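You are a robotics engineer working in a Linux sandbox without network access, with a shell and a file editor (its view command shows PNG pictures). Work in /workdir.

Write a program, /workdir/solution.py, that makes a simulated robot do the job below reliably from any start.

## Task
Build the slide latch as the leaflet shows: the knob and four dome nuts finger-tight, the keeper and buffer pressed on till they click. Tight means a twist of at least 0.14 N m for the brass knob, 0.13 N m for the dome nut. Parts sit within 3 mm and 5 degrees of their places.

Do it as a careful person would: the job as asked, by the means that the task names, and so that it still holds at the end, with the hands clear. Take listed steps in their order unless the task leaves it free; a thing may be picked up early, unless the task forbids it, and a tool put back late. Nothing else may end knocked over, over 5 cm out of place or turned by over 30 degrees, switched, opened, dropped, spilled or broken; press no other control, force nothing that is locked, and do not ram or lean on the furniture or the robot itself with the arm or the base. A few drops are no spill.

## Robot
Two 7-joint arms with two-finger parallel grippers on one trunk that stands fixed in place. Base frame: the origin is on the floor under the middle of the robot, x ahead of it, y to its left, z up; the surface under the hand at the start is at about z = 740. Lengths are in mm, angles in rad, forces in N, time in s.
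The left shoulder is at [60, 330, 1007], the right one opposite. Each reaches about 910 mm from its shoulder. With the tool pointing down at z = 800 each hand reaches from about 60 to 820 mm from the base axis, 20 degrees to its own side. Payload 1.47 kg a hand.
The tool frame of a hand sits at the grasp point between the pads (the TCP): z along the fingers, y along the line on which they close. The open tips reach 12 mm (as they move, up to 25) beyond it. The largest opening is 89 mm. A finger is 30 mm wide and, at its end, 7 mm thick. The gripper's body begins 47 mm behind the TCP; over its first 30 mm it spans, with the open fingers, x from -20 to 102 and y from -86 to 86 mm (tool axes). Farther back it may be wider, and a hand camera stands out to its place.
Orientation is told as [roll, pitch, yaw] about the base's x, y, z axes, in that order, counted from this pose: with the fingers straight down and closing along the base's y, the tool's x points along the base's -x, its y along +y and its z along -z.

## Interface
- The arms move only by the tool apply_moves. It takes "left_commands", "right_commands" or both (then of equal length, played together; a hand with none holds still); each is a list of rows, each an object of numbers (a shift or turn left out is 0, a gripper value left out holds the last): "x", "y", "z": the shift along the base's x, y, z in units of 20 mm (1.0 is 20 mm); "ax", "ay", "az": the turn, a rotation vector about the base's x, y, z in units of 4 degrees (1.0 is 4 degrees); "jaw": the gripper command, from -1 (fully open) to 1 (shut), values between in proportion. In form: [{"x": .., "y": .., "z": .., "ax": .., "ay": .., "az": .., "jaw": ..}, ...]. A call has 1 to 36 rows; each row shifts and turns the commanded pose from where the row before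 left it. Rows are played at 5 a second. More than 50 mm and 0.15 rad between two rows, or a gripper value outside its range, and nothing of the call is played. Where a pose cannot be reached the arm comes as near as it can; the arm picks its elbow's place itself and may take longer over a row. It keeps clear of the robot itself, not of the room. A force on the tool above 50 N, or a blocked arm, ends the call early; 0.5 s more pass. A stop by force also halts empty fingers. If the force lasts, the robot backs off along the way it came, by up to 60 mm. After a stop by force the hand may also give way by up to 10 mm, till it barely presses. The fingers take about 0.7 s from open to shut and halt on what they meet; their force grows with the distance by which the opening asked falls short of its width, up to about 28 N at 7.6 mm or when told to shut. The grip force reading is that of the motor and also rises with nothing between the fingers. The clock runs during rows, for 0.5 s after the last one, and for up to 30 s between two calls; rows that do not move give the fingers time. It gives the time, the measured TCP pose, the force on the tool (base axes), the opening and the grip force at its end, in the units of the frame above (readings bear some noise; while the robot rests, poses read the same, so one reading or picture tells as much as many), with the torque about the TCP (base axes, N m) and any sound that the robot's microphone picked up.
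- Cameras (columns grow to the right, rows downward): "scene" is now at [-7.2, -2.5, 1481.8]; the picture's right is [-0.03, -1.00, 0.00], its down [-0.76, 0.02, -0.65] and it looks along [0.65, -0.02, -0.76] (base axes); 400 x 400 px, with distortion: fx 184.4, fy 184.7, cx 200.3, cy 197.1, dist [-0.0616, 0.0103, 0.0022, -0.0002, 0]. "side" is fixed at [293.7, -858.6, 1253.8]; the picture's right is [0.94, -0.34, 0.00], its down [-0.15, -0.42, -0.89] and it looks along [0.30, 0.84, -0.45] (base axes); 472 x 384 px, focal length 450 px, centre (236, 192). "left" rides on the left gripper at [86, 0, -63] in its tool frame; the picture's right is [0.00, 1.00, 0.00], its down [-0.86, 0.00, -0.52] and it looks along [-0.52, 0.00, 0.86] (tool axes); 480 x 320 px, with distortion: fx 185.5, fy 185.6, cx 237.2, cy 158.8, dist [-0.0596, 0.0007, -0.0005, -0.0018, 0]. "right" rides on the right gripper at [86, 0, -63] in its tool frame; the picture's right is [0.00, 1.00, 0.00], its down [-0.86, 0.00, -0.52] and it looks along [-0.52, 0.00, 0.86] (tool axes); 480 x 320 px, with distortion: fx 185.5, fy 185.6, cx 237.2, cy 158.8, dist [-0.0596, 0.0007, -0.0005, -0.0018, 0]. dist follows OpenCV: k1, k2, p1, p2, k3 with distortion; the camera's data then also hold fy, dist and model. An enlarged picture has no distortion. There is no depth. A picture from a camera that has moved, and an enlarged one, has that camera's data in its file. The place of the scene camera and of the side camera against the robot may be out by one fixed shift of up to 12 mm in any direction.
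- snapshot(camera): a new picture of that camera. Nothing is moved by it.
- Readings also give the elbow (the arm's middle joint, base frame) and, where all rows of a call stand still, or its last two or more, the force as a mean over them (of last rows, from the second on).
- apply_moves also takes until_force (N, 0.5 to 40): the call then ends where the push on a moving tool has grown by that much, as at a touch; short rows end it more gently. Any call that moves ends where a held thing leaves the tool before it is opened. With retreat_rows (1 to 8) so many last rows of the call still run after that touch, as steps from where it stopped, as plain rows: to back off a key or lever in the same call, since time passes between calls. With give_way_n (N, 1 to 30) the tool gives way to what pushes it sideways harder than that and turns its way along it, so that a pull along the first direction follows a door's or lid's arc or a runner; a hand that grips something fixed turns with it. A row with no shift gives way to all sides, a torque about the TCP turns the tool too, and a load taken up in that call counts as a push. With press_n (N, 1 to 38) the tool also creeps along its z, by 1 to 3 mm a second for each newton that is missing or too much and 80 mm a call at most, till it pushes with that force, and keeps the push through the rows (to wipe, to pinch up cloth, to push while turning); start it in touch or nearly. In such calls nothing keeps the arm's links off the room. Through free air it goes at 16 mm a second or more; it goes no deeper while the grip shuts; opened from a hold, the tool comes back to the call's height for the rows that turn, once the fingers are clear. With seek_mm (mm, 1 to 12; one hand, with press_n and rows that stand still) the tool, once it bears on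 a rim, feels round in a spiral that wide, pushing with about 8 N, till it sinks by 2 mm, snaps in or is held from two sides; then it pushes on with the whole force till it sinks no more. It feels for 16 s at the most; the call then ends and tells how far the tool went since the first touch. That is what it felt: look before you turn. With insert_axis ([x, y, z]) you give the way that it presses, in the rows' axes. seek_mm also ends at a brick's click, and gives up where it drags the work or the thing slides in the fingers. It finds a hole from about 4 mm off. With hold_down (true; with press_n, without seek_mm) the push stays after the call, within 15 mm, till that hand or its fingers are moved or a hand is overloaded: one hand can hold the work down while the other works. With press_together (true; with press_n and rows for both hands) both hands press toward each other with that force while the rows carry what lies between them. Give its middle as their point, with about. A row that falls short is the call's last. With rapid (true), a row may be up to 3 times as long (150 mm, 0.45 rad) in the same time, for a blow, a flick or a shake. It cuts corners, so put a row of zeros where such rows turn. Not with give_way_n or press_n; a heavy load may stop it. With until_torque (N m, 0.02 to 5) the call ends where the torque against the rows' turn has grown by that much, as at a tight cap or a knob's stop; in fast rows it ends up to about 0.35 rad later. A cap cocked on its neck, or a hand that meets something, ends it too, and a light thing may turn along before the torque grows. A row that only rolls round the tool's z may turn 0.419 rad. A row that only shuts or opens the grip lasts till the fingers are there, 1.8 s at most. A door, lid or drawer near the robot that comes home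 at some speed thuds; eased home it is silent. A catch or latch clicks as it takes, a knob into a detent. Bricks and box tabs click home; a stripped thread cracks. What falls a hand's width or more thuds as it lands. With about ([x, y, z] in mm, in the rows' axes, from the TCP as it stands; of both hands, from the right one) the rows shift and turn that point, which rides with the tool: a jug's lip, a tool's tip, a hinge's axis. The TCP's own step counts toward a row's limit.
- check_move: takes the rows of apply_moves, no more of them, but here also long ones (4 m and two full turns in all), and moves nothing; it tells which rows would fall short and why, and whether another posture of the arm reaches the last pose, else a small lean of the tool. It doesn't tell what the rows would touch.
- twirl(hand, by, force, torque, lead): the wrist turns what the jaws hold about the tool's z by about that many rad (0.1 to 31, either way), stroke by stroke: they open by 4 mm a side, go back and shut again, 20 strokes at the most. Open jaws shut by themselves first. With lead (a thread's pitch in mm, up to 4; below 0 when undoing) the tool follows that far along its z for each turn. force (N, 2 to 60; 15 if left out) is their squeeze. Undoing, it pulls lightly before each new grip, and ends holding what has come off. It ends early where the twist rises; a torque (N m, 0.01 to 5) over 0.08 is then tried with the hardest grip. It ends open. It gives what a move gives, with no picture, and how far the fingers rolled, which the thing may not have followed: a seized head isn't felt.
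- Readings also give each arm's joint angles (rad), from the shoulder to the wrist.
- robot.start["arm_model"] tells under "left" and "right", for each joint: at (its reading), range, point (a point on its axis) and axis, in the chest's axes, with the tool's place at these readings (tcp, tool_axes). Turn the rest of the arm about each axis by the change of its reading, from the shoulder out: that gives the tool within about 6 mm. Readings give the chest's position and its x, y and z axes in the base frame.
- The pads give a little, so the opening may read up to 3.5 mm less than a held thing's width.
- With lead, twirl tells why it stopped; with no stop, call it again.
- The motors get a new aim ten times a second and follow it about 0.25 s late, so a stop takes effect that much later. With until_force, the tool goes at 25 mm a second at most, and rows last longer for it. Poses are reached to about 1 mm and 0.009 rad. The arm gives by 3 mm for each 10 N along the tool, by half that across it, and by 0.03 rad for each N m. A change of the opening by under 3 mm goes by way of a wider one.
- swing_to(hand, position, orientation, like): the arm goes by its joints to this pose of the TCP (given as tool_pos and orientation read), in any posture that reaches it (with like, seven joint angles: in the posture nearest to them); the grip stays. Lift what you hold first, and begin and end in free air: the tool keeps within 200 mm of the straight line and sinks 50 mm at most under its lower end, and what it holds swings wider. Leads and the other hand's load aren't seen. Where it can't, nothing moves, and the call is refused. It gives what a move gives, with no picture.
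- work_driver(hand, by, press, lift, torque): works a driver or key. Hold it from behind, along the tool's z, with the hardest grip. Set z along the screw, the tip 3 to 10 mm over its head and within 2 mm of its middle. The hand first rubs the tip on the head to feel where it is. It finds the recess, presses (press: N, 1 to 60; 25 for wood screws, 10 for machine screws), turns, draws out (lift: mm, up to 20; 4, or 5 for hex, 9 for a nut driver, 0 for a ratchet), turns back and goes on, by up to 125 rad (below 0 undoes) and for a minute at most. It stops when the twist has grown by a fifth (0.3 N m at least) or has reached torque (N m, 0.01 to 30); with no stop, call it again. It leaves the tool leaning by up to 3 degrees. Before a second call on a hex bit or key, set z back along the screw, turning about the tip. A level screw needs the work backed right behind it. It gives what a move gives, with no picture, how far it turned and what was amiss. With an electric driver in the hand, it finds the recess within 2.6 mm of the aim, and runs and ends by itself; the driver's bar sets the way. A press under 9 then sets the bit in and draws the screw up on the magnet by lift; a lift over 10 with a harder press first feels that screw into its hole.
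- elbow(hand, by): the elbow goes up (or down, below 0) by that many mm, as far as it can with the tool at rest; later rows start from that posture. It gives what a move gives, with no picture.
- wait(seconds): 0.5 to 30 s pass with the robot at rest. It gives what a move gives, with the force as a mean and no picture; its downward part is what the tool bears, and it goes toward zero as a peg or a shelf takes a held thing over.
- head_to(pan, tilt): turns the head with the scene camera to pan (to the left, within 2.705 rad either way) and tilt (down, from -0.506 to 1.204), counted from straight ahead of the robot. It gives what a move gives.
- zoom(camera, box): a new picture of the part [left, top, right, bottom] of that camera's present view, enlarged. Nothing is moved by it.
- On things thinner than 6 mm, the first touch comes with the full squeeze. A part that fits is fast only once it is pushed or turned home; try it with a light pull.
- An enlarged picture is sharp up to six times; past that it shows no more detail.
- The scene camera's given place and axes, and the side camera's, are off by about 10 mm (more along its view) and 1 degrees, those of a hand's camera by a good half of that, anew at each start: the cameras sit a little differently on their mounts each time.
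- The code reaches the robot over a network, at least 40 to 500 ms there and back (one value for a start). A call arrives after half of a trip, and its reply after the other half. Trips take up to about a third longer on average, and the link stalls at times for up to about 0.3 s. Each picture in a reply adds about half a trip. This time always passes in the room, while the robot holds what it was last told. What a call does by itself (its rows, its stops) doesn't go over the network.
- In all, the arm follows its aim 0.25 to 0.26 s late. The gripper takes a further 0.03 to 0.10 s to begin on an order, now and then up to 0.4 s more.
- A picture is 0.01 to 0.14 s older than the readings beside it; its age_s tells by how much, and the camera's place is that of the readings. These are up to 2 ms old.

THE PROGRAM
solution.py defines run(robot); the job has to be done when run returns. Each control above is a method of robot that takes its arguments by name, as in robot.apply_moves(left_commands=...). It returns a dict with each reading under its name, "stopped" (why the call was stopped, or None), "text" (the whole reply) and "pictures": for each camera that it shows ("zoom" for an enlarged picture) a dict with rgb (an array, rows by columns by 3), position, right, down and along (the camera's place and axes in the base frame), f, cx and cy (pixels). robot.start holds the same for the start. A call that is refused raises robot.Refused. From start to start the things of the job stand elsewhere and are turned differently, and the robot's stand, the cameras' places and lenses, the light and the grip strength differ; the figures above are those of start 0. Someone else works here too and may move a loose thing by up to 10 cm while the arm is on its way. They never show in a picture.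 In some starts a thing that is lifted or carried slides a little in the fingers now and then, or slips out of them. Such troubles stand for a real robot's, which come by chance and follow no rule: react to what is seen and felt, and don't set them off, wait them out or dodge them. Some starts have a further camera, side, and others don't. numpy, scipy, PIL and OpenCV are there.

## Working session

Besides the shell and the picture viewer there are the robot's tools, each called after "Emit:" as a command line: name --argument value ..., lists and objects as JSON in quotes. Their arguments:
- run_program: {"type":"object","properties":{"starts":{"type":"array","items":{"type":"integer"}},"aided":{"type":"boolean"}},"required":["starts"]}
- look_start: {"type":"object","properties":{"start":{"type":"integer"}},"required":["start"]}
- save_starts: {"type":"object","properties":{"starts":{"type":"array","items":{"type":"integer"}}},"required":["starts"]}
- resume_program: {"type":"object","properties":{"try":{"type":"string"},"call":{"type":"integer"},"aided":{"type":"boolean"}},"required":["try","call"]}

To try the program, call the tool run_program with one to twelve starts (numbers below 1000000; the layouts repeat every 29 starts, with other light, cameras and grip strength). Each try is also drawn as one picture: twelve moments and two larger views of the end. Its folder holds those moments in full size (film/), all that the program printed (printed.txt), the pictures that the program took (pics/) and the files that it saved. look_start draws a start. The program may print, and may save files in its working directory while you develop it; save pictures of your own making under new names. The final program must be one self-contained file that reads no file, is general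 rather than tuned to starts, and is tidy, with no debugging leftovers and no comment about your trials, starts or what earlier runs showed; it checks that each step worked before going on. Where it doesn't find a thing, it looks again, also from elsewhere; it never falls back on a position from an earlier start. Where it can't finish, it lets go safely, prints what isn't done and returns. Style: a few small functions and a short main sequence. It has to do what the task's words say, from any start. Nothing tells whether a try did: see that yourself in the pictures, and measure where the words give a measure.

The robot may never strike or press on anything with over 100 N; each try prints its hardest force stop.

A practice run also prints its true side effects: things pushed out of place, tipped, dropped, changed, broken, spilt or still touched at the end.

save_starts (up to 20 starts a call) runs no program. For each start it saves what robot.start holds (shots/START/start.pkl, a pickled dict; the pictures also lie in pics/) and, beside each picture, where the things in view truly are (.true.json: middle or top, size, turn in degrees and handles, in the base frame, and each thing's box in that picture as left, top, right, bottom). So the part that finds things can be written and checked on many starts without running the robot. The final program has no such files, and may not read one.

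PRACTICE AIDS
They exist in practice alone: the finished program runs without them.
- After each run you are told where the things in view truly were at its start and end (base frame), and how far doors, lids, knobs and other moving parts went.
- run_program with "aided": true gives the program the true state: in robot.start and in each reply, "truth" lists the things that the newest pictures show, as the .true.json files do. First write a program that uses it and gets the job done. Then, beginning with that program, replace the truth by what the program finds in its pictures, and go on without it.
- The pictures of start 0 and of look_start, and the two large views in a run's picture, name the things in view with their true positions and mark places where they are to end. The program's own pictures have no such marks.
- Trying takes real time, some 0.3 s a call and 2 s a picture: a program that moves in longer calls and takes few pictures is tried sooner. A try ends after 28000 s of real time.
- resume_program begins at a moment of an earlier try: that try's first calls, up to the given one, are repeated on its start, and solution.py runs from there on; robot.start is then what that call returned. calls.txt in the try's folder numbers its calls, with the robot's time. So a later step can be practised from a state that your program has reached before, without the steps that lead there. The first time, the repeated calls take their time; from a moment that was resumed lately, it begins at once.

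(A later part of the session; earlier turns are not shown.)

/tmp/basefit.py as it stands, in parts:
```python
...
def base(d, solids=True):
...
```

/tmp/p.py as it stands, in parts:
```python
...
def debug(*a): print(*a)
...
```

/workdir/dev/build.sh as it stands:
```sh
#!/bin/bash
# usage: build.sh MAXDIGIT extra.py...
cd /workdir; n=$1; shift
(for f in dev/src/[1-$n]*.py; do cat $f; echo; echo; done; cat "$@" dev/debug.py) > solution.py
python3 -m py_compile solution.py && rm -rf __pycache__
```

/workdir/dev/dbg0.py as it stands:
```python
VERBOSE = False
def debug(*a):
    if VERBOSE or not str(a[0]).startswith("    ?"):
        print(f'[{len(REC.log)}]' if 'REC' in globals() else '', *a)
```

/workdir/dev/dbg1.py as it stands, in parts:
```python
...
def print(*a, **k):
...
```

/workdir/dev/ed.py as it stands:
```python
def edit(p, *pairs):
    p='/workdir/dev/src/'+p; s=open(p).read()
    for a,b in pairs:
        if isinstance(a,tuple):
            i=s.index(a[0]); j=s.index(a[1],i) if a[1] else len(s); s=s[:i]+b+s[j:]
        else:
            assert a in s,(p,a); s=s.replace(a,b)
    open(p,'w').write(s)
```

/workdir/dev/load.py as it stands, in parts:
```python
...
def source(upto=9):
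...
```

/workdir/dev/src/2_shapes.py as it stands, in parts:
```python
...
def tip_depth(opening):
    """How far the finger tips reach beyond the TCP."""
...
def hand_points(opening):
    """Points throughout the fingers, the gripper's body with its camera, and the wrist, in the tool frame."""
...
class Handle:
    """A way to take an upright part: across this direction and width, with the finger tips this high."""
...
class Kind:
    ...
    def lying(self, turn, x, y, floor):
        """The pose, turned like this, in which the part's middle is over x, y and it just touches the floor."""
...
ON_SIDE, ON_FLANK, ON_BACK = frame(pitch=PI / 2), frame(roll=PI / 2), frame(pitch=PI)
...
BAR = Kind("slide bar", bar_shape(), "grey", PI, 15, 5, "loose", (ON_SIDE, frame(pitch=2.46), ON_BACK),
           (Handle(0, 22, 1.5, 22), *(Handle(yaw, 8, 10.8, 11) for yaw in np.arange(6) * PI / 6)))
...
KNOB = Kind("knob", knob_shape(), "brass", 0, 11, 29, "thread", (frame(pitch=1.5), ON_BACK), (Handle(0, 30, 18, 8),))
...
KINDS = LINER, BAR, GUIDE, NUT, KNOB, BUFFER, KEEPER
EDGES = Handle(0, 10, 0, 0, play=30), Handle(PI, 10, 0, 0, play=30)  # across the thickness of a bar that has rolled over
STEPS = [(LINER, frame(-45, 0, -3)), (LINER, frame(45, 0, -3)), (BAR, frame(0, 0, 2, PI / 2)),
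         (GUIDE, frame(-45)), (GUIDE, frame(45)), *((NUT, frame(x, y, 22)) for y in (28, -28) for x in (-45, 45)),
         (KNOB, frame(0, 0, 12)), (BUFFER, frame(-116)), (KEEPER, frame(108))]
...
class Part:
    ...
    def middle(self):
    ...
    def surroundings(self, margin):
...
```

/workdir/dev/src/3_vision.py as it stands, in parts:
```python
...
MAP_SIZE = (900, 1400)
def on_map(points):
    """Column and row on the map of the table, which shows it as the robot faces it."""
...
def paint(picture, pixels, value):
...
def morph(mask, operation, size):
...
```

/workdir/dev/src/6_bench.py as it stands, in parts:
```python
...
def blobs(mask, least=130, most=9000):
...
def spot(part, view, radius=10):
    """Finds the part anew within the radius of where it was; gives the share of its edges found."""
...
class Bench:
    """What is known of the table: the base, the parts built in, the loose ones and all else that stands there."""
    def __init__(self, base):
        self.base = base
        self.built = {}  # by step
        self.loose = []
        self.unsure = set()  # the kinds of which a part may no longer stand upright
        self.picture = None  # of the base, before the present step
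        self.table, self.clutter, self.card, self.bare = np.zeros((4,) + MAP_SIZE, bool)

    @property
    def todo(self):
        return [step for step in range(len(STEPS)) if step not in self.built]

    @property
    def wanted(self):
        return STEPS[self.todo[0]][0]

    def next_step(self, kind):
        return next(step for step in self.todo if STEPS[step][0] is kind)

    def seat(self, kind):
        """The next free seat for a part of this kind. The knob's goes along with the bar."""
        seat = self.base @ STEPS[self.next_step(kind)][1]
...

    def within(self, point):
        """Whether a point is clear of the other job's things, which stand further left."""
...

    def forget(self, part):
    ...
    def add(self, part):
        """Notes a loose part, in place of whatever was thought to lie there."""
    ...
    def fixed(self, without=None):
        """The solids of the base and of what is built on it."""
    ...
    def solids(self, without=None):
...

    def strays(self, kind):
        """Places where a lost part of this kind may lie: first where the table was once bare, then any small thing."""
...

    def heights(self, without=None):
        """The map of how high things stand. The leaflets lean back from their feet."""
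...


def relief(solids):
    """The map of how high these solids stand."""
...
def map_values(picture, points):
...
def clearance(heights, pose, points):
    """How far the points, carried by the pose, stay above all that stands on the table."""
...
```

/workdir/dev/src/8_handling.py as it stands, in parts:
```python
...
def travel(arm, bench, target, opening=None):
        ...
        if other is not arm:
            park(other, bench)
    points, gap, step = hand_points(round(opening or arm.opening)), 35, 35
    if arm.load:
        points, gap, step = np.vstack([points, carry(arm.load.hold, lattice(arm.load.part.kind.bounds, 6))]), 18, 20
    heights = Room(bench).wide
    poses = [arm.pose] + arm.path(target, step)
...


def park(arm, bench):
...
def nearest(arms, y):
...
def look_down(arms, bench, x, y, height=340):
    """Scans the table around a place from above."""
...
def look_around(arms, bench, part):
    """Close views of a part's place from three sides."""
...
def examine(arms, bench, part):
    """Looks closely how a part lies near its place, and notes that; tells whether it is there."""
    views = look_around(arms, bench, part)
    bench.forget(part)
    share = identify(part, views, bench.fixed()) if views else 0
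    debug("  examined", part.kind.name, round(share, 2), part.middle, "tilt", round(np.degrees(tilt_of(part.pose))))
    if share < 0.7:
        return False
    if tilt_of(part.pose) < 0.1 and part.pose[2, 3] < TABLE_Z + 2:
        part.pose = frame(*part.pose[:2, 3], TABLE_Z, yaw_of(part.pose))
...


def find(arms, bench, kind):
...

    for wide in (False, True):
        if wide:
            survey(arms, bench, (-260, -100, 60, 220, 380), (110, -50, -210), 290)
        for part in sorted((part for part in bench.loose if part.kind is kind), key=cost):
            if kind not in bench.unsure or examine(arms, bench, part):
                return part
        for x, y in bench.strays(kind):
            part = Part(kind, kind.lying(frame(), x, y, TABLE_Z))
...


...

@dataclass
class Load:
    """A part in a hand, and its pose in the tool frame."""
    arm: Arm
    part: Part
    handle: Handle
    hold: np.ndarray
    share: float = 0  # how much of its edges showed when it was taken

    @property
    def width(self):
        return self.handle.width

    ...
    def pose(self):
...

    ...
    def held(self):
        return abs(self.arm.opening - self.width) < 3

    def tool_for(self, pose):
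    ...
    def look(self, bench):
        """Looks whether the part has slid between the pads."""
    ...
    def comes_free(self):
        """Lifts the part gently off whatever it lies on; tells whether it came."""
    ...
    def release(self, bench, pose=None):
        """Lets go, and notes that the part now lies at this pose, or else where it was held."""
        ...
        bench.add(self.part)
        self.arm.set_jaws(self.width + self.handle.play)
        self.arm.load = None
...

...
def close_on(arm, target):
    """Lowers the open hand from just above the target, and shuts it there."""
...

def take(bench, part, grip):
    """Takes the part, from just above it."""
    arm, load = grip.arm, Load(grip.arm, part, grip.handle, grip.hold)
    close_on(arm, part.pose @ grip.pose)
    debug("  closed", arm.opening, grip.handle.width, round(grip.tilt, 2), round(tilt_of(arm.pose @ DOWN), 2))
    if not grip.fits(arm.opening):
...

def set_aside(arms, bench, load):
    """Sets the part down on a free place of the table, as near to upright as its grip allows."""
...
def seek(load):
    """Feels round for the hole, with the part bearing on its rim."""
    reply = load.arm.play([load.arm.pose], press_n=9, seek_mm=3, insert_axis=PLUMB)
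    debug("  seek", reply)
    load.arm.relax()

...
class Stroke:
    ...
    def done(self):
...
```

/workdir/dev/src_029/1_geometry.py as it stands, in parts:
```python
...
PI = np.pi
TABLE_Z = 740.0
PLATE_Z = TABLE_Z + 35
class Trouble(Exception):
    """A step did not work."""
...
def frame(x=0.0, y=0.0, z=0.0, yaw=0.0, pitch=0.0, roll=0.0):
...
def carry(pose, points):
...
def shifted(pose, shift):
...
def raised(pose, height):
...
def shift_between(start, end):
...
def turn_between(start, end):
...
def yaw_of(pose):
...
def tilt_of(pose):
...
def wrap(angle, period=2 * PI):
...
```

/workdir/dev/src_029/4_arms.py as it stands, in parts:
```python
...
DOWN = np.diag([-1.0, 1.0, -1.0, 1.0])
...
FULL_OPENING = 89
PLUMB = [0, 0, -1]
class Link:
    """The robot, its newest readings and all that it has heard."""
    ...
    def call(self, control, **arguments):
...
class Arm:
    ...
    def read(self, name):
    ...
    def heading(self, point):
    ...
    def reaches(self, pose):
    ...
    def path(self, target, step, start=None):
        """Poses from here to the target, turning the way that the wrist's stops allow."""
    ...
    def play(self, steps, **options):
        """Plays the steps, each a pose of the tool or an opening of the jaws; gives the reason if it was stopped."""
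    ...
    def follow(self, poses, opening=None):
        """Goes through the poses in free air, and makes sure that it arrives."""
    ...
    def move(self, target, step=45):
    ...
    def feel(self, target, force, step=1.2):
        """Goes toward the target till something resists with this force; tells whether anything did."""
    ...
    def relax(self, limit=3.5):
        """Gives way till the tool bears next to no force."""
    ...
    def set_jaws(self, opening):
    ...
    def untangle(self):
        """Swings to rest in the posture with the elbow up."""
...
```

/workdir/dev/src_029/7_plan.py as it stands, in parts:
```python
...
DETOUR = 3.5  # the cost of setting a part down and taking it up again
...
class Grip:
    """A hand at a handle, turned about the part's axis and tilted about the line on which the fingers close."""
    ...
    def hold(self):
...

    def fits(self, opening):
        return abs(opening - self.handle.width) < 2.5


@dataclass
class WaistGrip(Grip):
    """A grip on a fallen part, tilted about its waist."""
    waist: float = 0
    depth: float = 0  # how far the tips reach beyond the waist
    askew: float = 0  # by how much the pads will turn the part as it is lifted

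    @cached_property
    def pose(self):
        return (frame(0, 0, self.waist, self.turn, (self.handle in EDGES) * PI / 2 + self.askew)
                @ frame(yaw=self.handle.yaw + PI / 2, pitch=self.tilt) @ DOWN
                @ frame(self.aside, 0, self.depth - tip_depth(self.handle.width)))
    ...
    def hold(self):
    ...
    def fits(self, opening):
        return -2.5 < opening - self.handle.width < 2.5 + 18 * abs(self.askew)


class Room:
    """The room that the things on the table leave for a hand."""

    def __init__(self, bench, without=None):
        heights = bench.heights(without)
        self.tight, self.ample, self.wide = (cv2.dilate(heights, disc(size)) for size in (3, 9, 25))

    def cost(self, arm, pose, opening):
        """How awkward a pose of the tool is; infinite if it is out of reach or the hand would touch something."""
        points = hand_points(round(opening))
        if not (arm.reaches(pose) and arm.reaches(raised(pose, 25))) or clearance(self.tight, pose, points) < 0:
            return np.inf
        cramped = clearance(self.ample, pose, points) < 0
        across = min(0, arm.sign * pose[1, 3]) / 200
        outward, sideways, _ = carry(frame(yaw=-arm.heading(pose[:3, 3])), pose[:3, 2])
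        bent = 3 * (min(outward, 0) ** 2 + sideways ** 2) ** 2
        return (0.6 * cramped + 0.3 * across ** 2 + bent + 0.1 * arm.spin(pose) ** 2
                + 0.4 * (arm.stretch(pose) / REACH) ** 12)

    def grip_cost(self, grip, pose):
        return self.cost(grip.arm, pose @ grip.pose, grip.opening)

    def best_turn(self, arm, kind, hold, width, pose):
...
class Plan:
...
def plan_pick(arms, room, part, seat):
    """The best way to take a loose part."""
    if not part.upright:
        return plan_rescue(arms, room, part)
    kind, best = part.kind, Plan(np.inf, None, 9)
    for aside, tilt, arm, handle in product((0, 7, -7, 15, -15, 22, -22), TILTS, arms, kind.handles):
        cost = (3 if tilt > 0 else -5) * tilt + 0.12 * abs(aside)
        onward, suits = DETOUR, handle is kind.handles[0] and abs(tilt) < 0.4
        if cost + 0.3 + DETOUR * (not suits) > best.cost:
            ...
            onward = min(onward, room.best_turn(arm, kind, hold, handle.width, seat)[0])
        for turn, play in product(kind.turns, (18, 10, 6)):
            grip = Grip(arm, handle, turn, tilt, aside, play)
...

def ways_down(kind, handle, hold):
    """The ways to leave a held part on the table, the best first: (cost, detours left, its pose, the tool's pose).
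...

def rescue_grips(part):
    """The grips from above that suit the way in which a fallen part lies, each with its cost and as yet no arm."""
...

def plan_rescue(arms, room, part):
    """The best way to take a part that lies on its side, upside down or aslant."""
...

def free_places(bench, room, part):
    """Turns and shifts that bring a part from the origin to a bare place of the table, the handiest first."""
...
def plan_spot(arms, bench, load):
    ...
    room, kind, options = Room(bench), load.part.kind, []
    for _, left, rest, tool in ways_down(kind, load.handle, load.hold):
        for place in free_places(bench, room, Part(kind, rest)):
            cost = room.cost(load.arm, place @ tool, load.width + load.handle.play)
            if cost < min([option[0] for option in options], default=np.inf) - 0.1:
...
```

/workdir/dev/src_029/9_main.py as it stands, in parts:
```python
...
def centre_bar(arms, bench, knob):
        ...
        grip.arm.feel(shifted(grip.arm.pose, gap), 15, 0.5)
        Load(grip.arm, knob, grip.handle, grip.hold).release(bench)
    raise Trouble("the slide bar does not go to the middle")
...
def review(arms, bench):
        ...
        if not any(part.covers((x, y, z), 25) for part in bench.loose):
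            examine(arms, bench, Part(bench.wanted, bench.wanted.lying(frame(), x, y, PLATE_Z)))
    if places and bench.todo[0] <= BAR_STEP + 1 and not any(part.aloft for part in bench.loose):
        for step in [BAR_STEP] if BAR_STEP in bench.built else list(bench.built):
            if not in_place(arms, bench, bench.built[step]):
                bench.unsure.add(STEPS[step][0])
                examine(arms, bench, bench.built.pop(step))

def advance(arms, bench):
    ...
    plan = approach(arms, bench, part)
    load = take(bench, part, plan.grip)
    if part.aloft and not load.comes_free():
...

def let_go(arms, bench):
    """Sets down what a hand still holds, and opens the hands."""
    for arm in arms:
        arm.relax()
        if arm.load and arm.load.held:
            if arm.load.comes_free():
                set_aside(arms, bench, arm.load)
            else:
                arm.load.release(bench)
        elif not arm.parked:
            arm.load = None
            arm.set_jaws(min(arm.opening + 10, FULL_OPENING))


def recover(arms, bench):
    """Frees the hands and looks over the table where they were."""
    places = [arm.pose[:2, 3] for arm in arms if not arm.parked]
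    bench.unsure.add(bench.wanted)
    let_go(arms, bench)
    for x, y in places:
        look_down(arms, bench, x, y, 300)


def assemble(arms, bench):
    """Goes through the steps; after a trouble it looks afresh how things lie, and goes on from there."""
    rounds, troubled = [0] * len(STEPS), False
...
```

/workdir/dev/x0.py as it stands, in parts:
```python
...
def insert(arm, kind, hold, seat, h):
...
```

```bash
cd /workdir; python3 - <<'E'
import sys; sys.path.insert(0,'dev')
from ed import edit
edit('4_arms.py',
('''    @property
    def tangled(self):
''','''    @property
    def laden(self):
        return self.load is not None and self.load.held

    @property
    def locked(self):
        """Whether the elbow is too straight to bend again by itself."""
        return self.read("joint angles")[3] < 0.45

    @property
    def tangled(self):
'''))
edit('6_bench.py',
('''        self.unsure = set()  # the kinds of which a part may no longer stand upright
''','''        self.mishaps = {}  # for each kind, the places where something went wrong with such a part
        self.oddities = []  # places on the base that have changed for no known reason
        self.searched = []  # the places where a part was looked for in vain, during the present step
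        self.tried = []  # the poses at which a hand has taken hold, during the present step
'''),
('''        self.picture = None

''','''        self.picture, self.searched, self.tried = None, [], []

'''),
(('    def strays(self, kind):','    def heights('),'''    def strays(self, kind, thorough):
        """Places where a lost part may lie, the likeliest first: things that have turned up, or any small thing."""
        def odds(place):
            return (min(norm(place - mishap) for mishap in self.mishaps.get(kind, [self.base[:2, 3]]))
                    + 400 * sum(norm(place - other) < 12 for other in self.searched))

        places = self.oddities + [part.middle[:2] for part in self.loose if map_values(self.bare, [part.middle]).all()]
        for mask in [morph(self.clutter & self.bare, cv2.MORPH_OPEN, 7)] + [self.clutter] * thorough:
            for blob in blobs(mask, kind.size ** 2 / 25 + 60, 6000):
                place = (1050, 700) - np.array(ndimage.center_of_mass(blob))
                if self.within(place) and all(norm(place - other) > 8 for other in places):
                    places.append(place)
        return sorted((place for place in places if thorough or odds(place) < 200), key=odds)[:5]

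'''))
edit('7_plan.py',
('''        heights = bench.heights(without)
''','''        heights, self.tried = bench.heights(without), bench.tried
'''),
('''        return self.cost(grip.arm, pose @ grip.pose, grip.opening)
''','''        """The same for a grip on a part at this pose, with room for the jaws to shut. A fresh grip is preferred."""
        tool = pose @ grip.pose
        cost = self.cost(grip.arm, tool, grip.opening)
        if cost == np.inf or clearance(self.tight, tool, hand_points(round(grip.handle.width))) < 0:
            return np.inf
        return cost + 1.2 * sum(norm(shift_between(old, tool)) < 5 and norm(turn_between(old, tool)) < 0.3
                                for old in self.tried)
'''))
edit('8_handling.py',
('''            park(other, bench)
    points, gap''','''            park(other, bench)
    if arm.locked:
        arm.play(arm.path(raised(arm.pose, 60), 10))
        arm.untangle()
    points, gap'''),
('''    views = look_around(arms, bench, part)
    bench.forget(part)
''','''    views, place = look_around(arms, bench, part), part.middle[:2]
    bench.forget(part)
'''),
('''    if share < 0.7:
        return False
    if tilt_of''','''    if share < 0.67:
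        bench.searched.append(place)
        return False
    if tilt_of'''),
('''    for wide in (False, True):
        if wide:
''','''    for thorough in (False, True):
        if thorough:
'''),
('if kind not in bench.unsure or','if kind not in bench.mishaps or'),
('bench.strays(kind):','bench.strays(kind, thorough):'),
('''    close_on(arm, part.pose @ grip.pose)
    debug("  closed"''','''    bench.tried.append(part.pose @ grip.pose)
    close_on(arm, part.pose @ grip.pose)
    debug("  closed"'''),
('''    reply = load.arm.play([load.arm.pose], press_n=9, seek_mm=3, insert_axis=PLUMB)
    debug("  seek", reply)
''','''    load.arm.play([load.arm.pose], press_n=9, seek_mm=3, insert_axis=PLUMB)
    debug("  seek")
'''))
edit('9_main.py',
('''            examine(arms, bench, Part(bench.wanted, bench.wanted.lying(frame(), x, y, PLATE_Z)))
''','''            if not examine(arms, bench, Part(bench.wanted, bench.wanted.lying(frame(), x, y, PLATE_Z))):
                bench.oddities.append(np.array([x, y]))
'''),
('''                bench.unsure.add(STEPS[step][0])
''','''                bench.mishaps.setdefault(STEPS[step][0], []).append(bench.built[step].middle[:2])
'''),
(('def let_go(','def assemble('),'''def let_go(arms, bench):
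    """Sets down what a hand still holds, on a free place if it can, and opens the hands."""
    for arm in arms:
        arm.relax()
        with suppress(Trouble):
            if arm.laden and arm.load.comes_free():
                set_aside(arms, bench, arm.load)
        if arm.laden:
            arm.feel(raised(arm.pose, TABLE_Z - arm.pose[2, 3]), 4)
            arm.load.release(bench)
        elif not arm.parked:
            arm.load = None
            arm.set_jaws(min(arm.opening + 10, FULL_OPENING))


def recover(arms, bench):
    """Frees the hands and looks over the table where they were."""
    places = [arm.pose[:2, 3] for arm in arms if not arm.parked]
    let_go(arms, bench)
    for place in places:
        bench.mishaps.setdefault(bench.wanted, []).append(place)
        look_down(arms, bench, *place, 300)


'''))
E
grep -n "unsure" dev/src/*; cat dev/t_rescue.py | head -50; cat dev/t_plan.py | head -40
```

```text
import sys,time; sys.path.insert(0,'/workdir/dev')
from load import *
exec(source(9)); exec(open('/workdir/dev/dbg0.py').read())
class Fake: start={}
arms=Link(Fake()).arms
rng=np.random.default_rng(int(sys.argv[1]))
for kind in [k for k in KINDS if k.name in sys.argv[3].split(",") or sys.argv[3]=="all"]:
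  for rest in kind.rests:
    name=round(np.degrees(tilt_of(rest)))
    for rep in range(int(sys.argv[2])):
        base=frame(rng.choice([525,625,725]),rng.choice([-130,-30,20]),PLATE_Z,-PI/2); B=Bench(base)
        B.table[on_map([820,0])[1]:on_map([300,0])[1],150:1250]=True
        k=[i for i,s in enumerate(STEPS) if s[0] is kind][0]
        for i in range(k): B.built[i]=Part(STEPS[i][0],base@STEPS[i][1])
        while True:
            x,y=rng.uniform(380,780),rng.uniform(-330,300)
            if abs(x-base[0,3])>60+kind.size/2 or abs(y-base[1,3])>155+kind.size/2: break
        part=Part(kind,kind.lying(frame(yaw=rng.uniform(-PI,PI))@rest,x,y,TABLE_Z)); B.add(part)
        s=f"{kind.name} {name} at {x:.0f},{y:.0f}:"; t=time.time()
        try:
          for i in range(5):
            p=plan_pick(arms,Room(B,part),part,B.seat(kind)); g=p.grip
            if g is None: s+=' NO GRIP'; break
            tool=part.pose@g.pose
            s+=f" [{g.arm.side[0]} w{g.handle.width} hand {tilt_of(tool@DOWN):.2f} d{getattr(g,'depth','-')} a{g.aside:.0f} k{getattr(g,'askew',0)} c{p.cost:.1f} det{p.detours}"
            if not p.detours: s+=']'; break
            B.forget(part); L=Load(g.arm,part,g.handle,g.hold)
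            place,tl=plan_spot(arms,B,L); s+=f" -> tilt {np.degrees(tilt_of(place)):.0f}/{np.degrees(tilt_of(tl@L.hold)):.0f} hand {tilt_of(tl@DOWN):.2f} drop {np.vstack(Part(kind,tl@L.hold).solids)[:,2].min()-TABLE_Z:.1f}]"
            part.pose=place; B.add(part)
        except Trouble as e: s+=f' TROUBLE {e}'
        print(s,f'{time.time()-t:.0f}s',flush=True)
import sys,time,json,glob; sys.path.insert(0,'/workdir/dev')
from load import *
exec(source(9)); exec(open('/workdir/dev/dbg0.py').read())
class Fake: start={}
arms=Link(Fake()).arms
for run in ('006_start0','006_start3','006_start7','006_start9'):
    V,truth,b=views(run,View)
    base=frame(b[0],b[1],PLATE_Z,-PI/2); B=Bench(base)
    for side in ('right','left'):
        vs=V['cal',side]; sp=np.r_[6,6,6,.015,.015,.015]
        placed=lambda x,view: view.camera@inv(view.camera@nudge(x))@base
        marks=[(v,v.contour(BASE,sight_base(v,base)[0])) for v in vs]
        x=least_squares(lambda x:np.concatenate([x/sp]+[(v.pixels(p[::20],placed(x,v))-q[::20]).ravel() for v,(p,q,_) in marks]),0*sp,x_scale=sp,loss='soft_l1').x
        x,sh=fit(BASE,vs,placed,sp,(1,.7,.5,.5),x)
        for v in V['survey',side]:
            v.camera=v.camera@nudge(x); v.screens+=B.solids(); B.scan(v)
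    if run=='006_start7': B.loose.append(Part(BAR,frame(814,-107,740,np.radians(13)))); B.clutter[:]=0; B.card[:]=0
    print(run,b)
    for kind,seat in STEPS:
        seat=base@seat; t=time.time()
        ps=[plan_pick(arms,Room(B,p),p,seat) for p in B.loose if p.kind is kind]
        if not ps: print('  none',kind.name); continue
        p=min(ps,key=lambda p:p.cost); g=p.grip; B.loose.remove(p.part)
        s=f"  {kind.name} {p.part.pose[:2,3].round()} {g.arm.side} tilt {g.tilt} open {g.opening} cost {p.cost:.1f} direct {p.direct} {time.time()-t:.1f}s"
        if not p.direct:
            t=time.time(); s+=f" spot {plan_spot(arms,B,Load(g.arm,p.part,inv(g.pose),g.handle.width,1),seat)[:2,3]} {time.time()-t:.1f}s"
        part=Part(kind,seat); B.built.append(part)
        if kind.joint=='thread':
            t=time.time(); g,a=plan_strokes(arms,Room(B,part),part); s+=f" strokes {g.arm.side} {g.tilt} {np.degrees(a):.0f} {time.time()-t:.1f}s"
        print(s)
```

```bash
cd /workdir; python3 - <<'E'
import sys; sys.path.insert(0,'dev')
from ed import edit
edit('6_bench.py',
(('        places = self.oddities +','    def heights('),'''        found = self.oddities + [part.middle[:2] for part in self.loose if map_values(self.bare, [part.middle]).all()]
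        for mask in [morph(self.clutter & self.bare, cv2.MORPH_OPEN, 7)] + [self.clutter] * thorough:
            found += [(1050, 700) - np.array(ndimage.center_of_mass(blob))
                      for blob in blobs(mask, kind.size ** 2 / 25 + 60, 6000)]
        places = []
        for place in sorted(filter(self.within, found), key=odds):
            if (thorough or odds(place) < 200) and all(norm(place - other) > 8 for other in places):
                places.append(place)
        return places[:5]

'''))
E
export OMP_NUM_THREADS=1 OPENBLAS_NUM_THREADS=1
(python3 dev/t_rescue.py 3 3 "liner,slide bar,guide" > /tmp/o1 & python3 dev/t_rescue.py 3 3 "dome nut,knob,buffer,keeper" >/tmp/o2; wait); cat /tmp/o1 /tmp/o2 | sed -E 's/\[[lr] w[0-9.]+ hand [0-9.]+ d[^ ]+ a[^ ]+ k[^ ]+ /[/g; s/ hand [0-9.]+//g' | cut -c1-170
```

```text
Still running in the background as job /tmp/bash_jobs.1000/fc9ebae720c1 (pid 2788).
```

```bash
cat /tmp/bash_jobs.1000/fc9ebae720c1/rc; ps aux | grep t_rescue | head; cat /tmp/o1 /tmp/o2 | sed -E 's/\[[lr] w[0-9.]+ hand [0-9.]+ d[^ ]+ a[^ ]+ k[^ ]+ /[/g; s/ hand [0-9.]+//g' | cut -c1-170
```

```text
0
agent     2817  0.0  0.0   4320  2608 ?        S    15:45   0:00 grep t_rescue
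liner 90 at 475,175: [c5.5 det1 -> tilt 0/14 drop -0.0] [c0.8 det0] 2s
liner 90 at 444,133: [c5.8 det1 -> tilt 0/14 drop -0.0] [c0.3 det0] 2s
liner 90 at 763,-151: [c11.6 det2 -> tilt 90/90 drop -0.2] [c5.5 det1 -> tilt 0/14 drop -0.0] [c0.5 det0] 6s
liner 90 at 497,-329: [c5.5 det1 -> tilt 0/0 drop 0.9] [c0.4 det0] 3s
liner 90 at 506,232: [c5.4 det1 -> tilt 0/0 drop 0.9] [c0.9 det0] 3s
liner 90 at 689,-311: [c5.6 det1 -> tilt 0/14 drop -1.6] [c0.4 det0] 3s
liner 180 at 416,86: [c12.6 det2 -> tilt 90/104 drop -1.5] [c5.4 det1 -> tilt 0/14 drop -1.6] [c0.5 det0] 17s
liner 180 at 632,-142: [c12.8 det2 -> tilt 90/90 drop -0.2] [c5.6 det1 -> tilt 0/14 drop -1.6] [c0.9 det0] 15s
liner 180 at 467,193: [c13.7 det2 -> tilt 90/104 drop -4.0] [c5.4 det1 -> tilt 0/14 drop -1.6] [c0.3 det0] 19s
slide bar 90 at 708,-60: [c6.7 det1 -> tilt 0/54 drop 7.7] [c0.5 det0] 0s
slide bar 90 at 679,144: [c6.5 det1 -> tilt 0/54 drop 7.7] [c0.5 det0] 0s
slide bar 90 at 462,206: [c6.4 det1 -> tilt 0/54 drop 7.7] [c1.8 det0] 1s
slide bar 141 at 696,-296: [c7.8 det1 -> tilt 0/54 drop 7.7] [c1.8 det0] 1s
slide bar 141 at 723,-250: [c7.8 det1 -> tilt 0/54 drop 7.7] [c0.5 det0] 0s
slide bar 141 at 720,278: [c7.7 det1 -> tilt 0/54 drop 7.7] [c0.6 det0] 0s
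slide bar 180 at 598,115: [c18.4 det3 -> tilt 180/180 drop -1.1] [c18.4 det3 -> tilt 180/180 drop -1.1] [c18.4 det3 -> tilt 180/180 drop -1.1] [c18.4 det3 -> tilt 180/180
slide bar 180 at 537,-318: [c18.5 det3 -> tilt 180/180 drop -1.1] [c18.4 det3 -> tilt 180/180 drop -1.1] [c18.4 det3 -> tilt 180/180 drop -1.1] [c18.4 det3 -> tilt 180/18
slide bar 180 at 677,-85: [c18.5 det3 -> tilt 180/180 drop -1.1] [c18.4 det3 -> tilt 180/180 drop -1.1] [c18.4 det3 -> tilt 180/180 drop -1.1] [c18.4 det3 -> tilt 180/180
guide 90 at 417,14: [c5.6 det1 -> tilt 0/0 drop 0.6] [c0.4 det0] 2s
guide 90 at 678,267: [c5.7 det1 -> tilt 0/0 drop 0.6] [c1.2 det0] 2s
guide 90 at 482,-26: [c5.5 det1 -> tilt 0/0 drop 0.6] [c1.0 det0] 2s
guide 180 at 422,-51: [c13.7 det2 -> tilt 90/104 drop 2.2] [c5.6 det1 -> tilt 0/14 drop -0.6] [c0.5 det0] 7s
guide 180 at 415,-224: [c13.6 det2 -> tilt 90/104 drop 2.2] [c6.1 det1 -> tilt 0/14 drop -1.4] [c0.4 det0] 9s
guide 180 at 459,257: [c13.8 det2 -> tilt 90/104 drop 2.2] [c6.1 det1 -> tilt 0/14 drop -0.6] [c0.5 det0] 8s
dome nut 90 at 475,175: [c6.4 det1 -> tilt 0/14 drop 2.1] [c1.2 det0] 6s
dome nut 90 at 444,133: [c6.7 det1 -> tilt 0/14 drop 2.1] [c0.3 det0] 6s
dome nut 90 at 615,135: NO GRIP 8s
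dome nut 103 at 639,109: [c9.1 det1 -> tilt 0/14 drop 12.4] [c1.1 det0] 8s
dome nut 103 at 506,232: [c7.7 det1 -> tilt 0/14 drop 13.6] [c1.2 det0] 7s
dome nut 103 at 689,-311: [c8.0 det1 -> tilt 0/14 drop 13.6] [c0.3 det0] 7s
dome nut 109 at 416,86: [c7.7 det1 -> tilt 0/14 drop 9.1] [c0.5 det0] 8s
dome nut 109 at 632,-142: [c11.7 det2 -> tilt 90/90 drop -0.5] [c6.3 det1 -> tilt 0/14 drop 2.4] [c1.2 det0] 19s
dome nut 109 at 467,193: [c11.7 det2 -> tilt 90/90 drop 1.6] [c6.2 det1 -> tilt 0/14 drop 2.4] [c0.3 det0] 19s
knob 86 at 708,-60: [c5.3 det1 -> tilt 0/0 drop -4.0] [c0.3 det0] 2s
knob 86 at 421,205: [c4.6 det1 -> tilt 0/0 drop -2.3] [c0.3 det0] 1s
knob 86 at 439,110: [c4.4 det1 -> tilt 0/0 drop 0.1] [c1.0 det0] 1s
knob 180 at 490,24: [c12.5 det2 -> tilt 90/90 drop 1.1] [c4.6 det1 -> tilt 0/0 drop -1.3] [c0.4 det0] 16s
knob 180 at 459,-216: [c12.5 det2 -> tilt 90/104 drop -2.2] [c5.1 det1 -> tilt 0/14 drop -1.9] [c0.3 det0] 19s
knob 180 at 607,250: [c12.5 det2 -> tilt 90/90 drop 1.1] [c4.6 det1 -> tilt 0/0 drop -1.3] [c0.3 det0] 16s
buffer 90 at 448,278: [c5.9 det1 -> tilt 0/14 drop -1.2] [c0.3 det0] 2s
buffer 90 at 768,166: [c6.5 det1 -> tilt 0/14 drop -1.2] [c0.7 det0] 3s
buffer 90 at 528,-277: [c6.2 det1 -> tilt 0/14 drop -1.2] [c1.1 det0] 3s
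buffer 180 at 499,-20: [c12.9 det2 -> tilt 90/104 drop 0.7] [c5.8 det1 -> tilt 0/14 drop -1.2] [c1.1 det0] 21s
buffer 180 at 663,-195: [c13.0 det2 -> tilt 90/104 drop 0.7] [c6.4 det1 -> tilt 0/14 drop -1.2] [c0.4 det0] 23s
buffer 180 at 401,98: [c12.9 det2 -> tilt 90/104 drop 0.7] [c5.8 det1 -> tilt 0/14 drop -1.2] [c0.6 det0] 20s
keeper 90 at 648,92: [c5.2 det1 -> tilt 0/14 drop -1.4] [c0.3 det0] 2s
keeper 90 at 537,-318: [c4.7 det1 -> tilt 0/0 drop -2.6] [c0.4 det0] 1s
keeper 90 at 677,-85: [c5.4 det1 -> tilt 0/14 drop -1.4] [c0.4 det0] 2s
keeper 180 at 417,14: [c13.0 det2 -> tilt 90/90 drop 0.7] [c8.2 det1 -> tilt 0/14 drop 2.6] [c0.3 det0] 12s
keeper 180 at 678,267: [c13.0 det2 -> tilt 90/104 drop -1.1] [c4.9 det1 -> tilt 0/0 drop -2.6] [c0.7 det0] 8s
keeper 180 at 482,-26: [c12.8 det2 -> tilt 90/104 drop -1.1] [c4.9 det1 -> tilt 0/0 drop -2.6] [c0.9 det0] 8s
```

```bash
cd /workdir; cat > dev/t_near.py <<'E'
import sys,time; sys.path.insert(0,'/workdir/dev')
from load import *
exec(source(9)); exec(open('/workdir/dev/dbg0.py').read())
cv2.setNumThreads(1)
class Fake: start={}
arms=Link(Fake()).arms
for kind in [k for k in KINDS if k.name in sys.argv[3].split(",")]:
    rng=np.random.default_rng(int(sys.argv[1])); bad=[]; n=int(sys.argv[2]); t=time.time()
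    for rep in range(n):
        base=frame(rng.choice([525,575,625,675,725]),rng.choice([-130,-80,-30,20]),PLATE_Z,-PI/2); B=Bench(base)
        k=rng.choice([i for i,s in enumerate(STEPS) if s[0] is kind])
        for i in range(k): B.built[i]=Part(STEPS[i][0],base@STEPS[i][1])
        H=relief(B.fixed()); rests=[frame()]+[r for r in kind.rests if not (r is ON_BACK and kind in (BAR,KNOB))]
        while True:
            x,y=rng.uniform(-1,1,2)*(np.array([150,55])+kind.size/2+12)
            X,Y,_=carry(base,(x,y,0)); rest=rests[rng.integers(len(rests))]; yaw=rng.uniform(-PI,PI)
            part=Part(kind,kind.lying(frame(yaw=yaw)@rest,X,Y,TABLE_Z))
            m=np.zeros(MAP_SIZE,np.uint8); paint(m,on_map(np.vstack(part.solids)),1); h=H[m>0]
            if (h>h.max()-0.1).mean()>0.7: break
        part.pose=raised(part.pose,h.max()-TABLE_Z); B.add(part)
        p=plan_pick(arms,Room(B,part),part,B.seat(kind))
        if p.grip is None: bad.append((int(k),round(x),round(y),round(float(h.max())),round(np.degrees(tilt_of(rest))),round(np.degrees(wrap(yaw-yaw_of(base),PI)))))
    print(kind.name,len(bad),'of',n,f'{time.time()-t:.0f}s',bad,flush=True)
E
export OMP_NUM_THREADS=1 OPENBLAS_NUM_THREADS=1
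(timeout 550 python3 dev/t_near.py 1 50 "dome nut" > /tmp/o1 & timeout 550 python3 dev/t_near.py 1 20 "liner,guide,knob,keeper,slide bar" >/tmp/o2; wait); cat /tmp/o1 /tmp/o2
```

```text
dome nut 13 of 50 307s [(6, 78, -21, 775, 103, 71), (7, -121, 71, 740, 109, 55), (8, -36, 68, 740, 103, -18), (8, 139, -74, 740, 90, 19), (5, 75, -34, 775, 90, -73), (5, 119, 67, 740, 109, -47), (6, 88, -67, 740, 103, 10), (7, 160, -6, 740, 90, 31), (7, -35, 69, 740, 90, -59), (5, 5, -30, 775, 90, -27), (7, 39, -71, 740, 109, -57), (8, -48, 8, 797, 109, 63), (6, -81, -74, 740, 103, 11)]
liner 5 of 20 77s [(1, -168, 42, 740, 90, -76), (1, 40, 69, 740, 90, -80), (1, 32, -78, 740, 90, -28), (1, 176, -42, 740, 90, 2), (1, -172, -1, 740, 90, 13)]
slide bar 2 of 20 4s [(2, -233, 77, 740, 141, 29), (2, -210, 141, 740, 141, -76)]
guide 2 of 20 43s [(3, -46, -103, 740, 90, -12), (4, -41, 96, 740, 90, -36)]
knob 5 of 20 27s [(9, -82, -85, 740, 86, -11), (9, 172, 22, 740, 86, -82), (9, -2, 82, 740, 86, -1), (9, 40, -81, 740, 86, -27), (9, -124, 78, 740, 86, -34)]
keeper 2 of 20 44s [(11, 35, -97, 740, 90, -28), (11, -3, 96, 740, 90, 13)]
```

```bash
cd /workdir; cat dev/dbg0.py; python3 - <<'E'
import pickle
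s,log=pickle.load(open('runs/029_start66/log.pkl','rb'))
print(s['truth'][0]); print([(t['name'],t['centre']) for t in s['truth']])
E
cat > dev/x2.py <<'E'
def debug(*a): pass
def tr(link):
    return link.call('snapshot', camera='scene')['truth']
def run(robot):
    link = Link(robot); arms = link.arms
    for a in arms: a.move(a.rest)
    H = {'nylon liner':16,'slide bar':16,'bolt guide':22,'dome nut':19,'brass knob':40,'rubber buffer':18,'brass keeper':22}
    T = tr(link); done = set()
    for t in sorted(T, key=lambda t: t['centre'][0]):
        if t['name'] not in H or t['name'] in done or t['name']=='brass knob': continue
        done.add(t['name']); c = np.array(t['centre']); arm = nearest(arms, c[1])
        tool = frame(c[0], c[1], TABLE_Z + H[t['name']] + 25.2, arm.heading(c) + PI) @ DOWN
        if not arm.reaches(raised(tool, 100)): print('skip', t['name']); continue
        if t['name']=='slide bar': tool = shifted(tool, (0,0,0))
        arm.follow(arm.path(raised(tool, 100), 40), 0)
        arm.move(raised(tool, 10), 25)
        arm.feel(raised(tool, -8), 2)
        print(t['name'], 'touch', shift_between(tool, arm.pose), arm.read('contact_force'))
        r = arm.play(arm.path(shifted(arm.pose, (-30, 0, 0)), 3), press_n=3, insert_axis=PLUMB)
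        print('  ', r, shift_between(tool, arm.pose), arm.read('contact_force'))
        arm.move(raised(arm.pose, 100), 25); arm.move(arm.rest)
        n = min((u for u in tr(link) if u['name'] == t['name']), key=lambda u: norm(u['centre'] - c))
        print('   moved', n['centre'] - c, n['tilt'], n['yaw'] - t['yaw'])
E
dev/build.sh 8 dev/x2.py
```

```text
VERBOSE = False
def debug(*a):
    if VERBOSE or not str(a[0]).startswith("    ?"):
        print(f'[{len(REC.log)}]' if 'REC' in globals() else '', *a)
{'name': 'nylon liner', 'centre': [514.0, 166.0, 748.0], 'size': [24.0, 31.0, 16.0], 'yaw': 0.0, 'tilt': 0, 'foot_top_z': [740.0, 756.0]}
[('nylon liner', [514.0, 166.0, 748.0]), ('bolt guide', [680.0, -159.0, 751.0]), ('nylon liner', [362.0, 234.0, 748.0]), ('bolt guide', [676.0, 172.0, 751.0]), ('slide bar', [491.0, -16.0, 748.0]), ('brass knob', [602.0, -310.0, 760.0]), ('dome nut', [398.0, -141.0, 749.0]), ('dome nut', [380.0, -296.0, 749.0]), ('dome nut', [336.0, 28.0, 749.0]), ('dome nut', [444.0, -203.0, 749.0]), ('brass keeper', [516.0, -334.0, 751.0]), ('rubber buffer', [349.0, -51.0, 749.0]), ('cracked wheel', [495.0, 280.0, 751.0]), ('axle nut', [570.0, 391.0, 826.0]), ('cheek plate', [570.0, 423.0, 818.0]), ('axle nut', [570.0, 455.0, 826.0])]
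```

Emit:
run_program --starts '[66]' --aided true

```text
start 66: the program ran to its end; ended at 109 s after 45 calls; force stops 0; side effects: none; picture: runs/030_start66/film.png
truly, at the start (base frame, mm): nylon liner middle [514.0, 166.0, 748.0], turned 0.0 degrees; bolt guide middle [680.0, -159.0, 751.0], turned -20.0 degrees; nylon liner middle [362.0, 234.0, 748.0], turned -174.0 degrees; bolt guide middle [676.0, 172.0, 751.0], turned 101.0 degrees; slide bar middle [491.0, -16.0, 748.0], turned 68.0 degrees; brass knob middle [602.0, -310.0, 760.0], turned -109.0 degrees; dome nut middle [398.0, -141.0, 749.0], turned 148.0 degrees; dome nut middle [380.0, -296.0, 749.0], turned 91.0 degrees; dome nut middle [336.0, 28.0, 749.0], turned -163.0 degrees; dome nut middle [444.0, -203.0, 749.0], turned -81.0 degrees; brass keeper middle [516.0, -334.0, 751.0], turned -7.0 degrees; rubber buffer middle [349.0, -51.0, 749.0], turned -109.0 degrees; cracked wheel middle [495.0, 280.0, 751.0], turned -90.0 degrees; axle nut middle [570.0, 391.0, 826.0], turned -90.0 degrees; cheek plate middle [570.0, 423.0, 818.0], turned -90.0 degrees; axle nut middle [570.0, 455.0, 826.0], turned -90.0 degrees
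truly, at the end (base frame, mm): nylon liner middle [514.0, 166.0, 748.0], turned 0.0 degrees; bolt guide middle [680.0, -159.0, 751.0], turned -20.0 degrees; nylon liner middle [337.0, 233.0, 748.0], turned -175.0 degrees; bolt guide middle [651.0, 172.0, 751.0], turned 101.0 degrees; slide bar middle [475.0, -14.0, 748.0], turned 72.0 degrees; brass knob middle [602.0, -310.0, 760.0], turned -109.0 degrees; dome nut middle [398.0, -141.0, 749.0], turned 148.0 degrees; dome nut middle [380.0, -296.0, 749.0], turned 91.0 degrees; dome nut middle [318.0, 27.0, 749.0], turned -164.0 degrees; dome nut middle [444.0, -203.0, 749.0], turned -81.0 degrees; brass keeper middle [511.0, -333.0, 751.0], turned -7.0 degrees; rubber buffer middle [348.0, -51.0, 749.0], turned -109.0 degrees; combination spanner middle [410.0, 445.0, 757.0], turned -90.0 degrees; spanner rest middle [410.0, 445.0, 747.0], turned -90.0 degrees; axle nut middle [570.0, 455.0, 826.0], turned -90.0 degrees; cheek plate middle [570.0, 423.0, 818.0], turned -90.0 degrees
dome nut touch [ 1.4 -0.3 -1. ] [0.3 0.  0.2]
   None [-28.3  -0.8  -1.3] [-0.4  0.4 -0.5]
   moved [-18.  -1.   0.] 0 -1.0
rubber buffer touch [-0.8  0.4 -1. ] [ 0.3  0.  -0.4]
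   None [-30.2   0.5  -1.9] [-0.1  0.5 -0.9]
   moved [-1.  0.  0.] 0 0.0
nylon liner touch [-0.8 -1.7 -7.6] [-0.5 -0.1  0.3]
   None [-29.7  -0.8  -8.9] [ 0.2 -0.7  2.6]
   moved [-25.  -1.   0.] 0 -1.0
slide bar touch [-0.9 -0.5 -0.3] [ 0.3 -0.1  0.3]
   None [-30.    0.1  -0.5] [ 1.8 -0.2  3.9]
   moved [-16.   2.   0.] 0 4.0
brass keeper touch [-2.   1.9 -0.8] [ 0.3 -0.2  0.6]
   None [-31.    2.2  -1.2] [ 2.7 -0.5  3. ]
   moved [-5.  1.  0.] 0 0.0
bolt guide touch [-0.5 -0.6 -0.9] [ 0.3 -0.4  0.2]
   None [-29.1  -0.2  -1.1] [2.  0.5 3.2]
   moved [-25.   0.   0.] 0 0.0
calls 45 pictures 0 real s 57
```

```bash
cd /workdir; python3 - <<'E'
import sys; sys.path.insert(0,'dev')
from ed import edit
edit('7_plan.py',
('''    def fits(self, opening):
        return abs(opening - self.handle.width) < 2.5

''','''    def fits(self, opening):
        return abs(opening - self.handle.width) < 2.5

    def lays(self, hold):
        """How the held part may come to lie: (quarter turns short of upright, its turn, its lean as it is let go)."""
        square = frame(yaw=-np.arctan2(hold[1, 1], hold[1, 0]))
        return [(abs(quarter), frame(roll=quarter * PI / 2) @ square, frame(roll=lean))
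                for quarter, lean in product((0, 1, -1, 2), (0, 0.25, -0.25))]

'''),
('''        return -2.5 < opening - self.handle.width < 2.5 + 18 * abs(self.askew)

''','''        return -2.5 < opening - self.handle.width < 2.5 + 18 * abs(self.askew)

    def lays(self, hold):
        return [(0, frame(), frame(pitch=0.95 * np.sign(hold[2, 0])))] if self.handle in EDGES else super().lays(hold)


@dataclass
class Pinch(Grip):
    """A grip from above, across a part whichever way, that serves only to bring it into the open."""
    lay: np.ndarray = None  # the part's pose, seen from a level place between the finger tips

    @cached_property
    def pose(self):
        return inv(self.lay) @ frame(pitch=self.tilt) @ DOWN @ frame(z=-tip_depth(self.handle.width))

    def fits(self, opening):
        return max(5, self.handle.width - 14) < opening < self.handle.width + 2.5

    def lays(self, hold):
        return [(2, self.lay, frame())]

'''),
('''    """The best way to take a loose part."""
    if not part.upright:
        return plan_rescue(arms, room, part)
    kind, best''','''    """The best way to take a loose part."""
    plan = plan_upright(arms, room, part, seat) if part.upright else plan_rescue(arms, room, part, rescue_grips(part))
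    return plan if plan.grip else plan_rescue(arms, room, part, pinches(part))


def plan_upright(arms, room, part, seat):
    kind, best'''),
(('def ways_down(','def rescue_grips('),'''def ways_down(kind, grip, hold):
    """The ways to leave a held part on the table, the best first: (cost, detours left, its pose, the tool's pose).

    Where the hand would touch the table, the part is let go a little above it, or leaning so that it falls back.
    """
    ways, hand = [], hand_points(round(grip.handle.width + grip.handle.play))
    for left, turn, lean in grip.lays(hold):
        rest, tool = kind.lying(turn, 0, 0, TABLE_Z), kind.lying(lean @ turn, 0, 0, TABLE_Z) @ inv(hold)
        drop = max(-4, TABLE_Z + 1.2 - carry(tool, hand)[:, 2].min())
        if drop < 14 and np.ptp(carry(rest, kind.bounds)[:, 2]) < 50:
            ways.append((2 * DETOUR * left + 0.15 * max(drop, 0) + 3 * abs(lean[2, 1]), left, rest, raised(tool, drop)))
    return sorted(ways, key=lambda way: way[0])


'''),
(('def plan_rescue(','def free_places('),'''def pinches(part):
    """The pinches that suit a part, each with its cost and as yet no arm."""
    for yaw in np.arange(24) * PI / 12:
        level = frame(*part.middle, yaw)
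        corners = carry(inv(level), np.vstack(part.solids))
        (_, left, low), (length, right, _) = corners.min(0), corners.max(0)
        for aside, rise, tilt in product((0, 5, -5, 9, -9, 12, -12), (1.5, 4, 7, 11), (0, 0.3, -0.3, 0.6, -0.6)):
            if right - left < 82 and rise < -low:
                tips = level @ frame(aside * max(1, length / 20), (left + right) / 2, low + rise + 15 * abs(np.sin(tilt)))
                grip = Pinch(None, Handle(0, right - left, 0, 0), 0, tilt, lay=inv(tips) @ part.pose)
                yield (aside / 12) ** 2 + rise / 8 + 2 * abs(tilt) + (right - left) / 20, grip


def plan_rescue(arms, room, part, grips):
    """The best of these ways to take a part and set it down elsewhere."""
    best = Plan(np.inf, None, 9)
    for cost, grip in sorted(grips, key=lambda option: option[0]):
        if cost + DETOUR < best.cost and carry(grip.hold, part.kind.bounds)[:, 2].min() > -42:
            for onward, left, _, _ in ways_down(part.kind, grip, grip.hold)[:1]:
                for arm, play in product(arms, grip.plays):
                    option = replace(grip, arm=arm, play=play)
                    total = cost + DETOUR + onward + 5 / (option.opening - grip.handle.width)
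                    total += room.grip_cost(option, part.pose) if total < best.cost else 0
                    if total < best.cost:
                        best = Plan(total, option, left + 1)
    return best


'''),
('''    @property
    def opening(self):
        return min(self.handle.width + self.play, FULL_OPENING)
''','''    plays = 18, 10, 6

    @property
    def opening(self):
        return min(self.handle.width + self.play, FULL_OPENING)
'''),
('''        for turn, play in product(kind.turns, (18, 10, 6)):''','''        for turn, play in product(kind.turns, Grip.plays):'''),
('''    askew: float = 0  # by how much the pads will turn the part as it is lifted
''','''    askew: float = 0  # by how much the pads will turn the part as it is lifted

    @property
    def plays(self):
        return (23,) if self.askew else (16, 9)
'''),
('ways_down(kind, load.handle, load.hold)','ways_down(kind, load.grip, load.hold)'),
('load.width + load.handle.play)','load.opening)'),
)
edit('8_handling.py',
(('@dataclass\nclass Load:','    @property\n    def pose(self):'),'''class Load:
    """A part that a hand has just closed on, and its pose in the tool frame."""

    def __init__(self, part, grip):
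        self.part, self.grip, self.arm, self.hold = part, grip, grip.arm, grip.hold
        self.width = self.arm.opening
        self.opening = min(max(self.width, grip.handle.width) + grip.handle.play, FULL_OPENING)  # to let go
        self.share = 0.0  # how much of its edges showed when it was taken

'''),
('''        return abs(self.arm.opening - self.width) < 3
''','''        return self.arm.opening > max(2, min(self.width, self.grip.handle.width) / 2)
'''),
('self.arm.set_jaws(self.width + self.handle.play)','self.arm.set_jaws(self.opening)'),
(('def take(','def set_aside('),'''def take(bench, part, plan):
    """Takes the part, from just above it. If it is to go straight to its seat, looks just how it is held."""
    grip, arm = plan.grip, plan.grip.arm
    bench.tried.append(part.pose @ grip.pose)
    close_on(arm, part.pose @ grip.pose)
    debug("  closed", arm.opening, round(grip.handle.width, 1), round(grip.tilt, 2), round(tilt_of(arm.pose @ DOWN), 2), type(grip).__name__)
    if not grip.fits(arm.opening):
        raise Trouble(f"the fingers missed the {part.kind.name}")
    load = Load(part, grip)
    if not plan.detours:
        load.share = spot(part, arm.look(part.surroundings(10), bench.solids(part)), 8)
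        debug("  taken", arm.opening, arm.read("finger_force"), round(load.share, 2), (inv(arm.pose) @ part.pose - inv(grip.pose))[:3, 3])
        load.hold = inv(arm.pose) @ part.pose
        if load.share < 0.5:
            raise Trouble(f"the {part.kind.name} is not between the pads as it should be")
    bench.forget(part)
    arm.load = load
    return load


'''))
edit('9_main.py',('Load(grip.arm, knob, grip.handle, grip.hold).release(bench)','Load(knob, grip).release(bench)'),('take(bench, part, plan.grip)','take(bench, part, plan)'))
E
grep -n "\.width\|\.handle" dev/src/8_handling.py dev/inject.py; grep -h "closed" runs/026*/debug.txt runs/029*/debug.txt | awk '{print $4, $3}' | sort -n | awk '{a[$1]=a[$1]" "$2; if(!($1 in mn)||$2<mn[$1])mn[$1]=$2; if($2>mx[$1])mx[$1]=$2; n[$1]++; s[$1]+=$2} END{for(k in a)print k,n[k],mn[k],mx[k],s[k]/n[k]}'
```

```text
dev/src/8_handling.py:124:        self.width = self.arm.opening
dev/src/8_handling.py:125:        self.opening = min(max(self.width, grip.handle.width) + grip.handle.play, FULL_OPENING)  # to let go
dev/src/8_handling.py:134:        return self.arm.opening > max(2, min(self.width, self.grip.handle.width) / 2)
dev/src/8_handling.py:148:        tool, pivot = self.arm.pose, frame(z=tip_depth(self.width) - 4)
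dev/src/8_handling.py:169:            cost, pose = room.best_turn(self.arm, self.part.kind, self.hold, self.width, pose)
dev/src/8_handling.py:241:    debug("  closed", arm.opening, round(grip.handle.width, 1), round(grip.tilt, 2), round(tilt_of(arm.pose @ DOWN), 2), type(grip).__name__)
dev/src/8_handling.py:385:        if abs(arm.opening - grip.handle.width) > 3.2:
dev/inject.py:20:    pts = np.vstack([hand_points(round(self.load.width + 14)), carry(self.load.hold, lattice(kind.bounds, 6))])
dev/inject.py:31:    self.link.call('apply_moves', **{f'{self.side}_commands': [dict(row, jaw=1 - 2 * min(89, self.load.width + 16) / 89), row]})
18.5 16 17.0 24.5 21.9688
4 3 4.0 4.2 4.1
8 2 7.5 7.7 7.6
17 17 16.7 17.4 17.0235
20 1 20.3 20.3 20.3
22 7 21.8 22.6 22.1143
24 34 23.8 24.3 23.9882
30 13 0.0 29.8 6.87692
31 1 31.3 31.3 31.3
34 1 34.1 34.1 34.1
80 3 79.7 80.2 79.9333grep: runs/026*/debug.txt: No such file or directory
```

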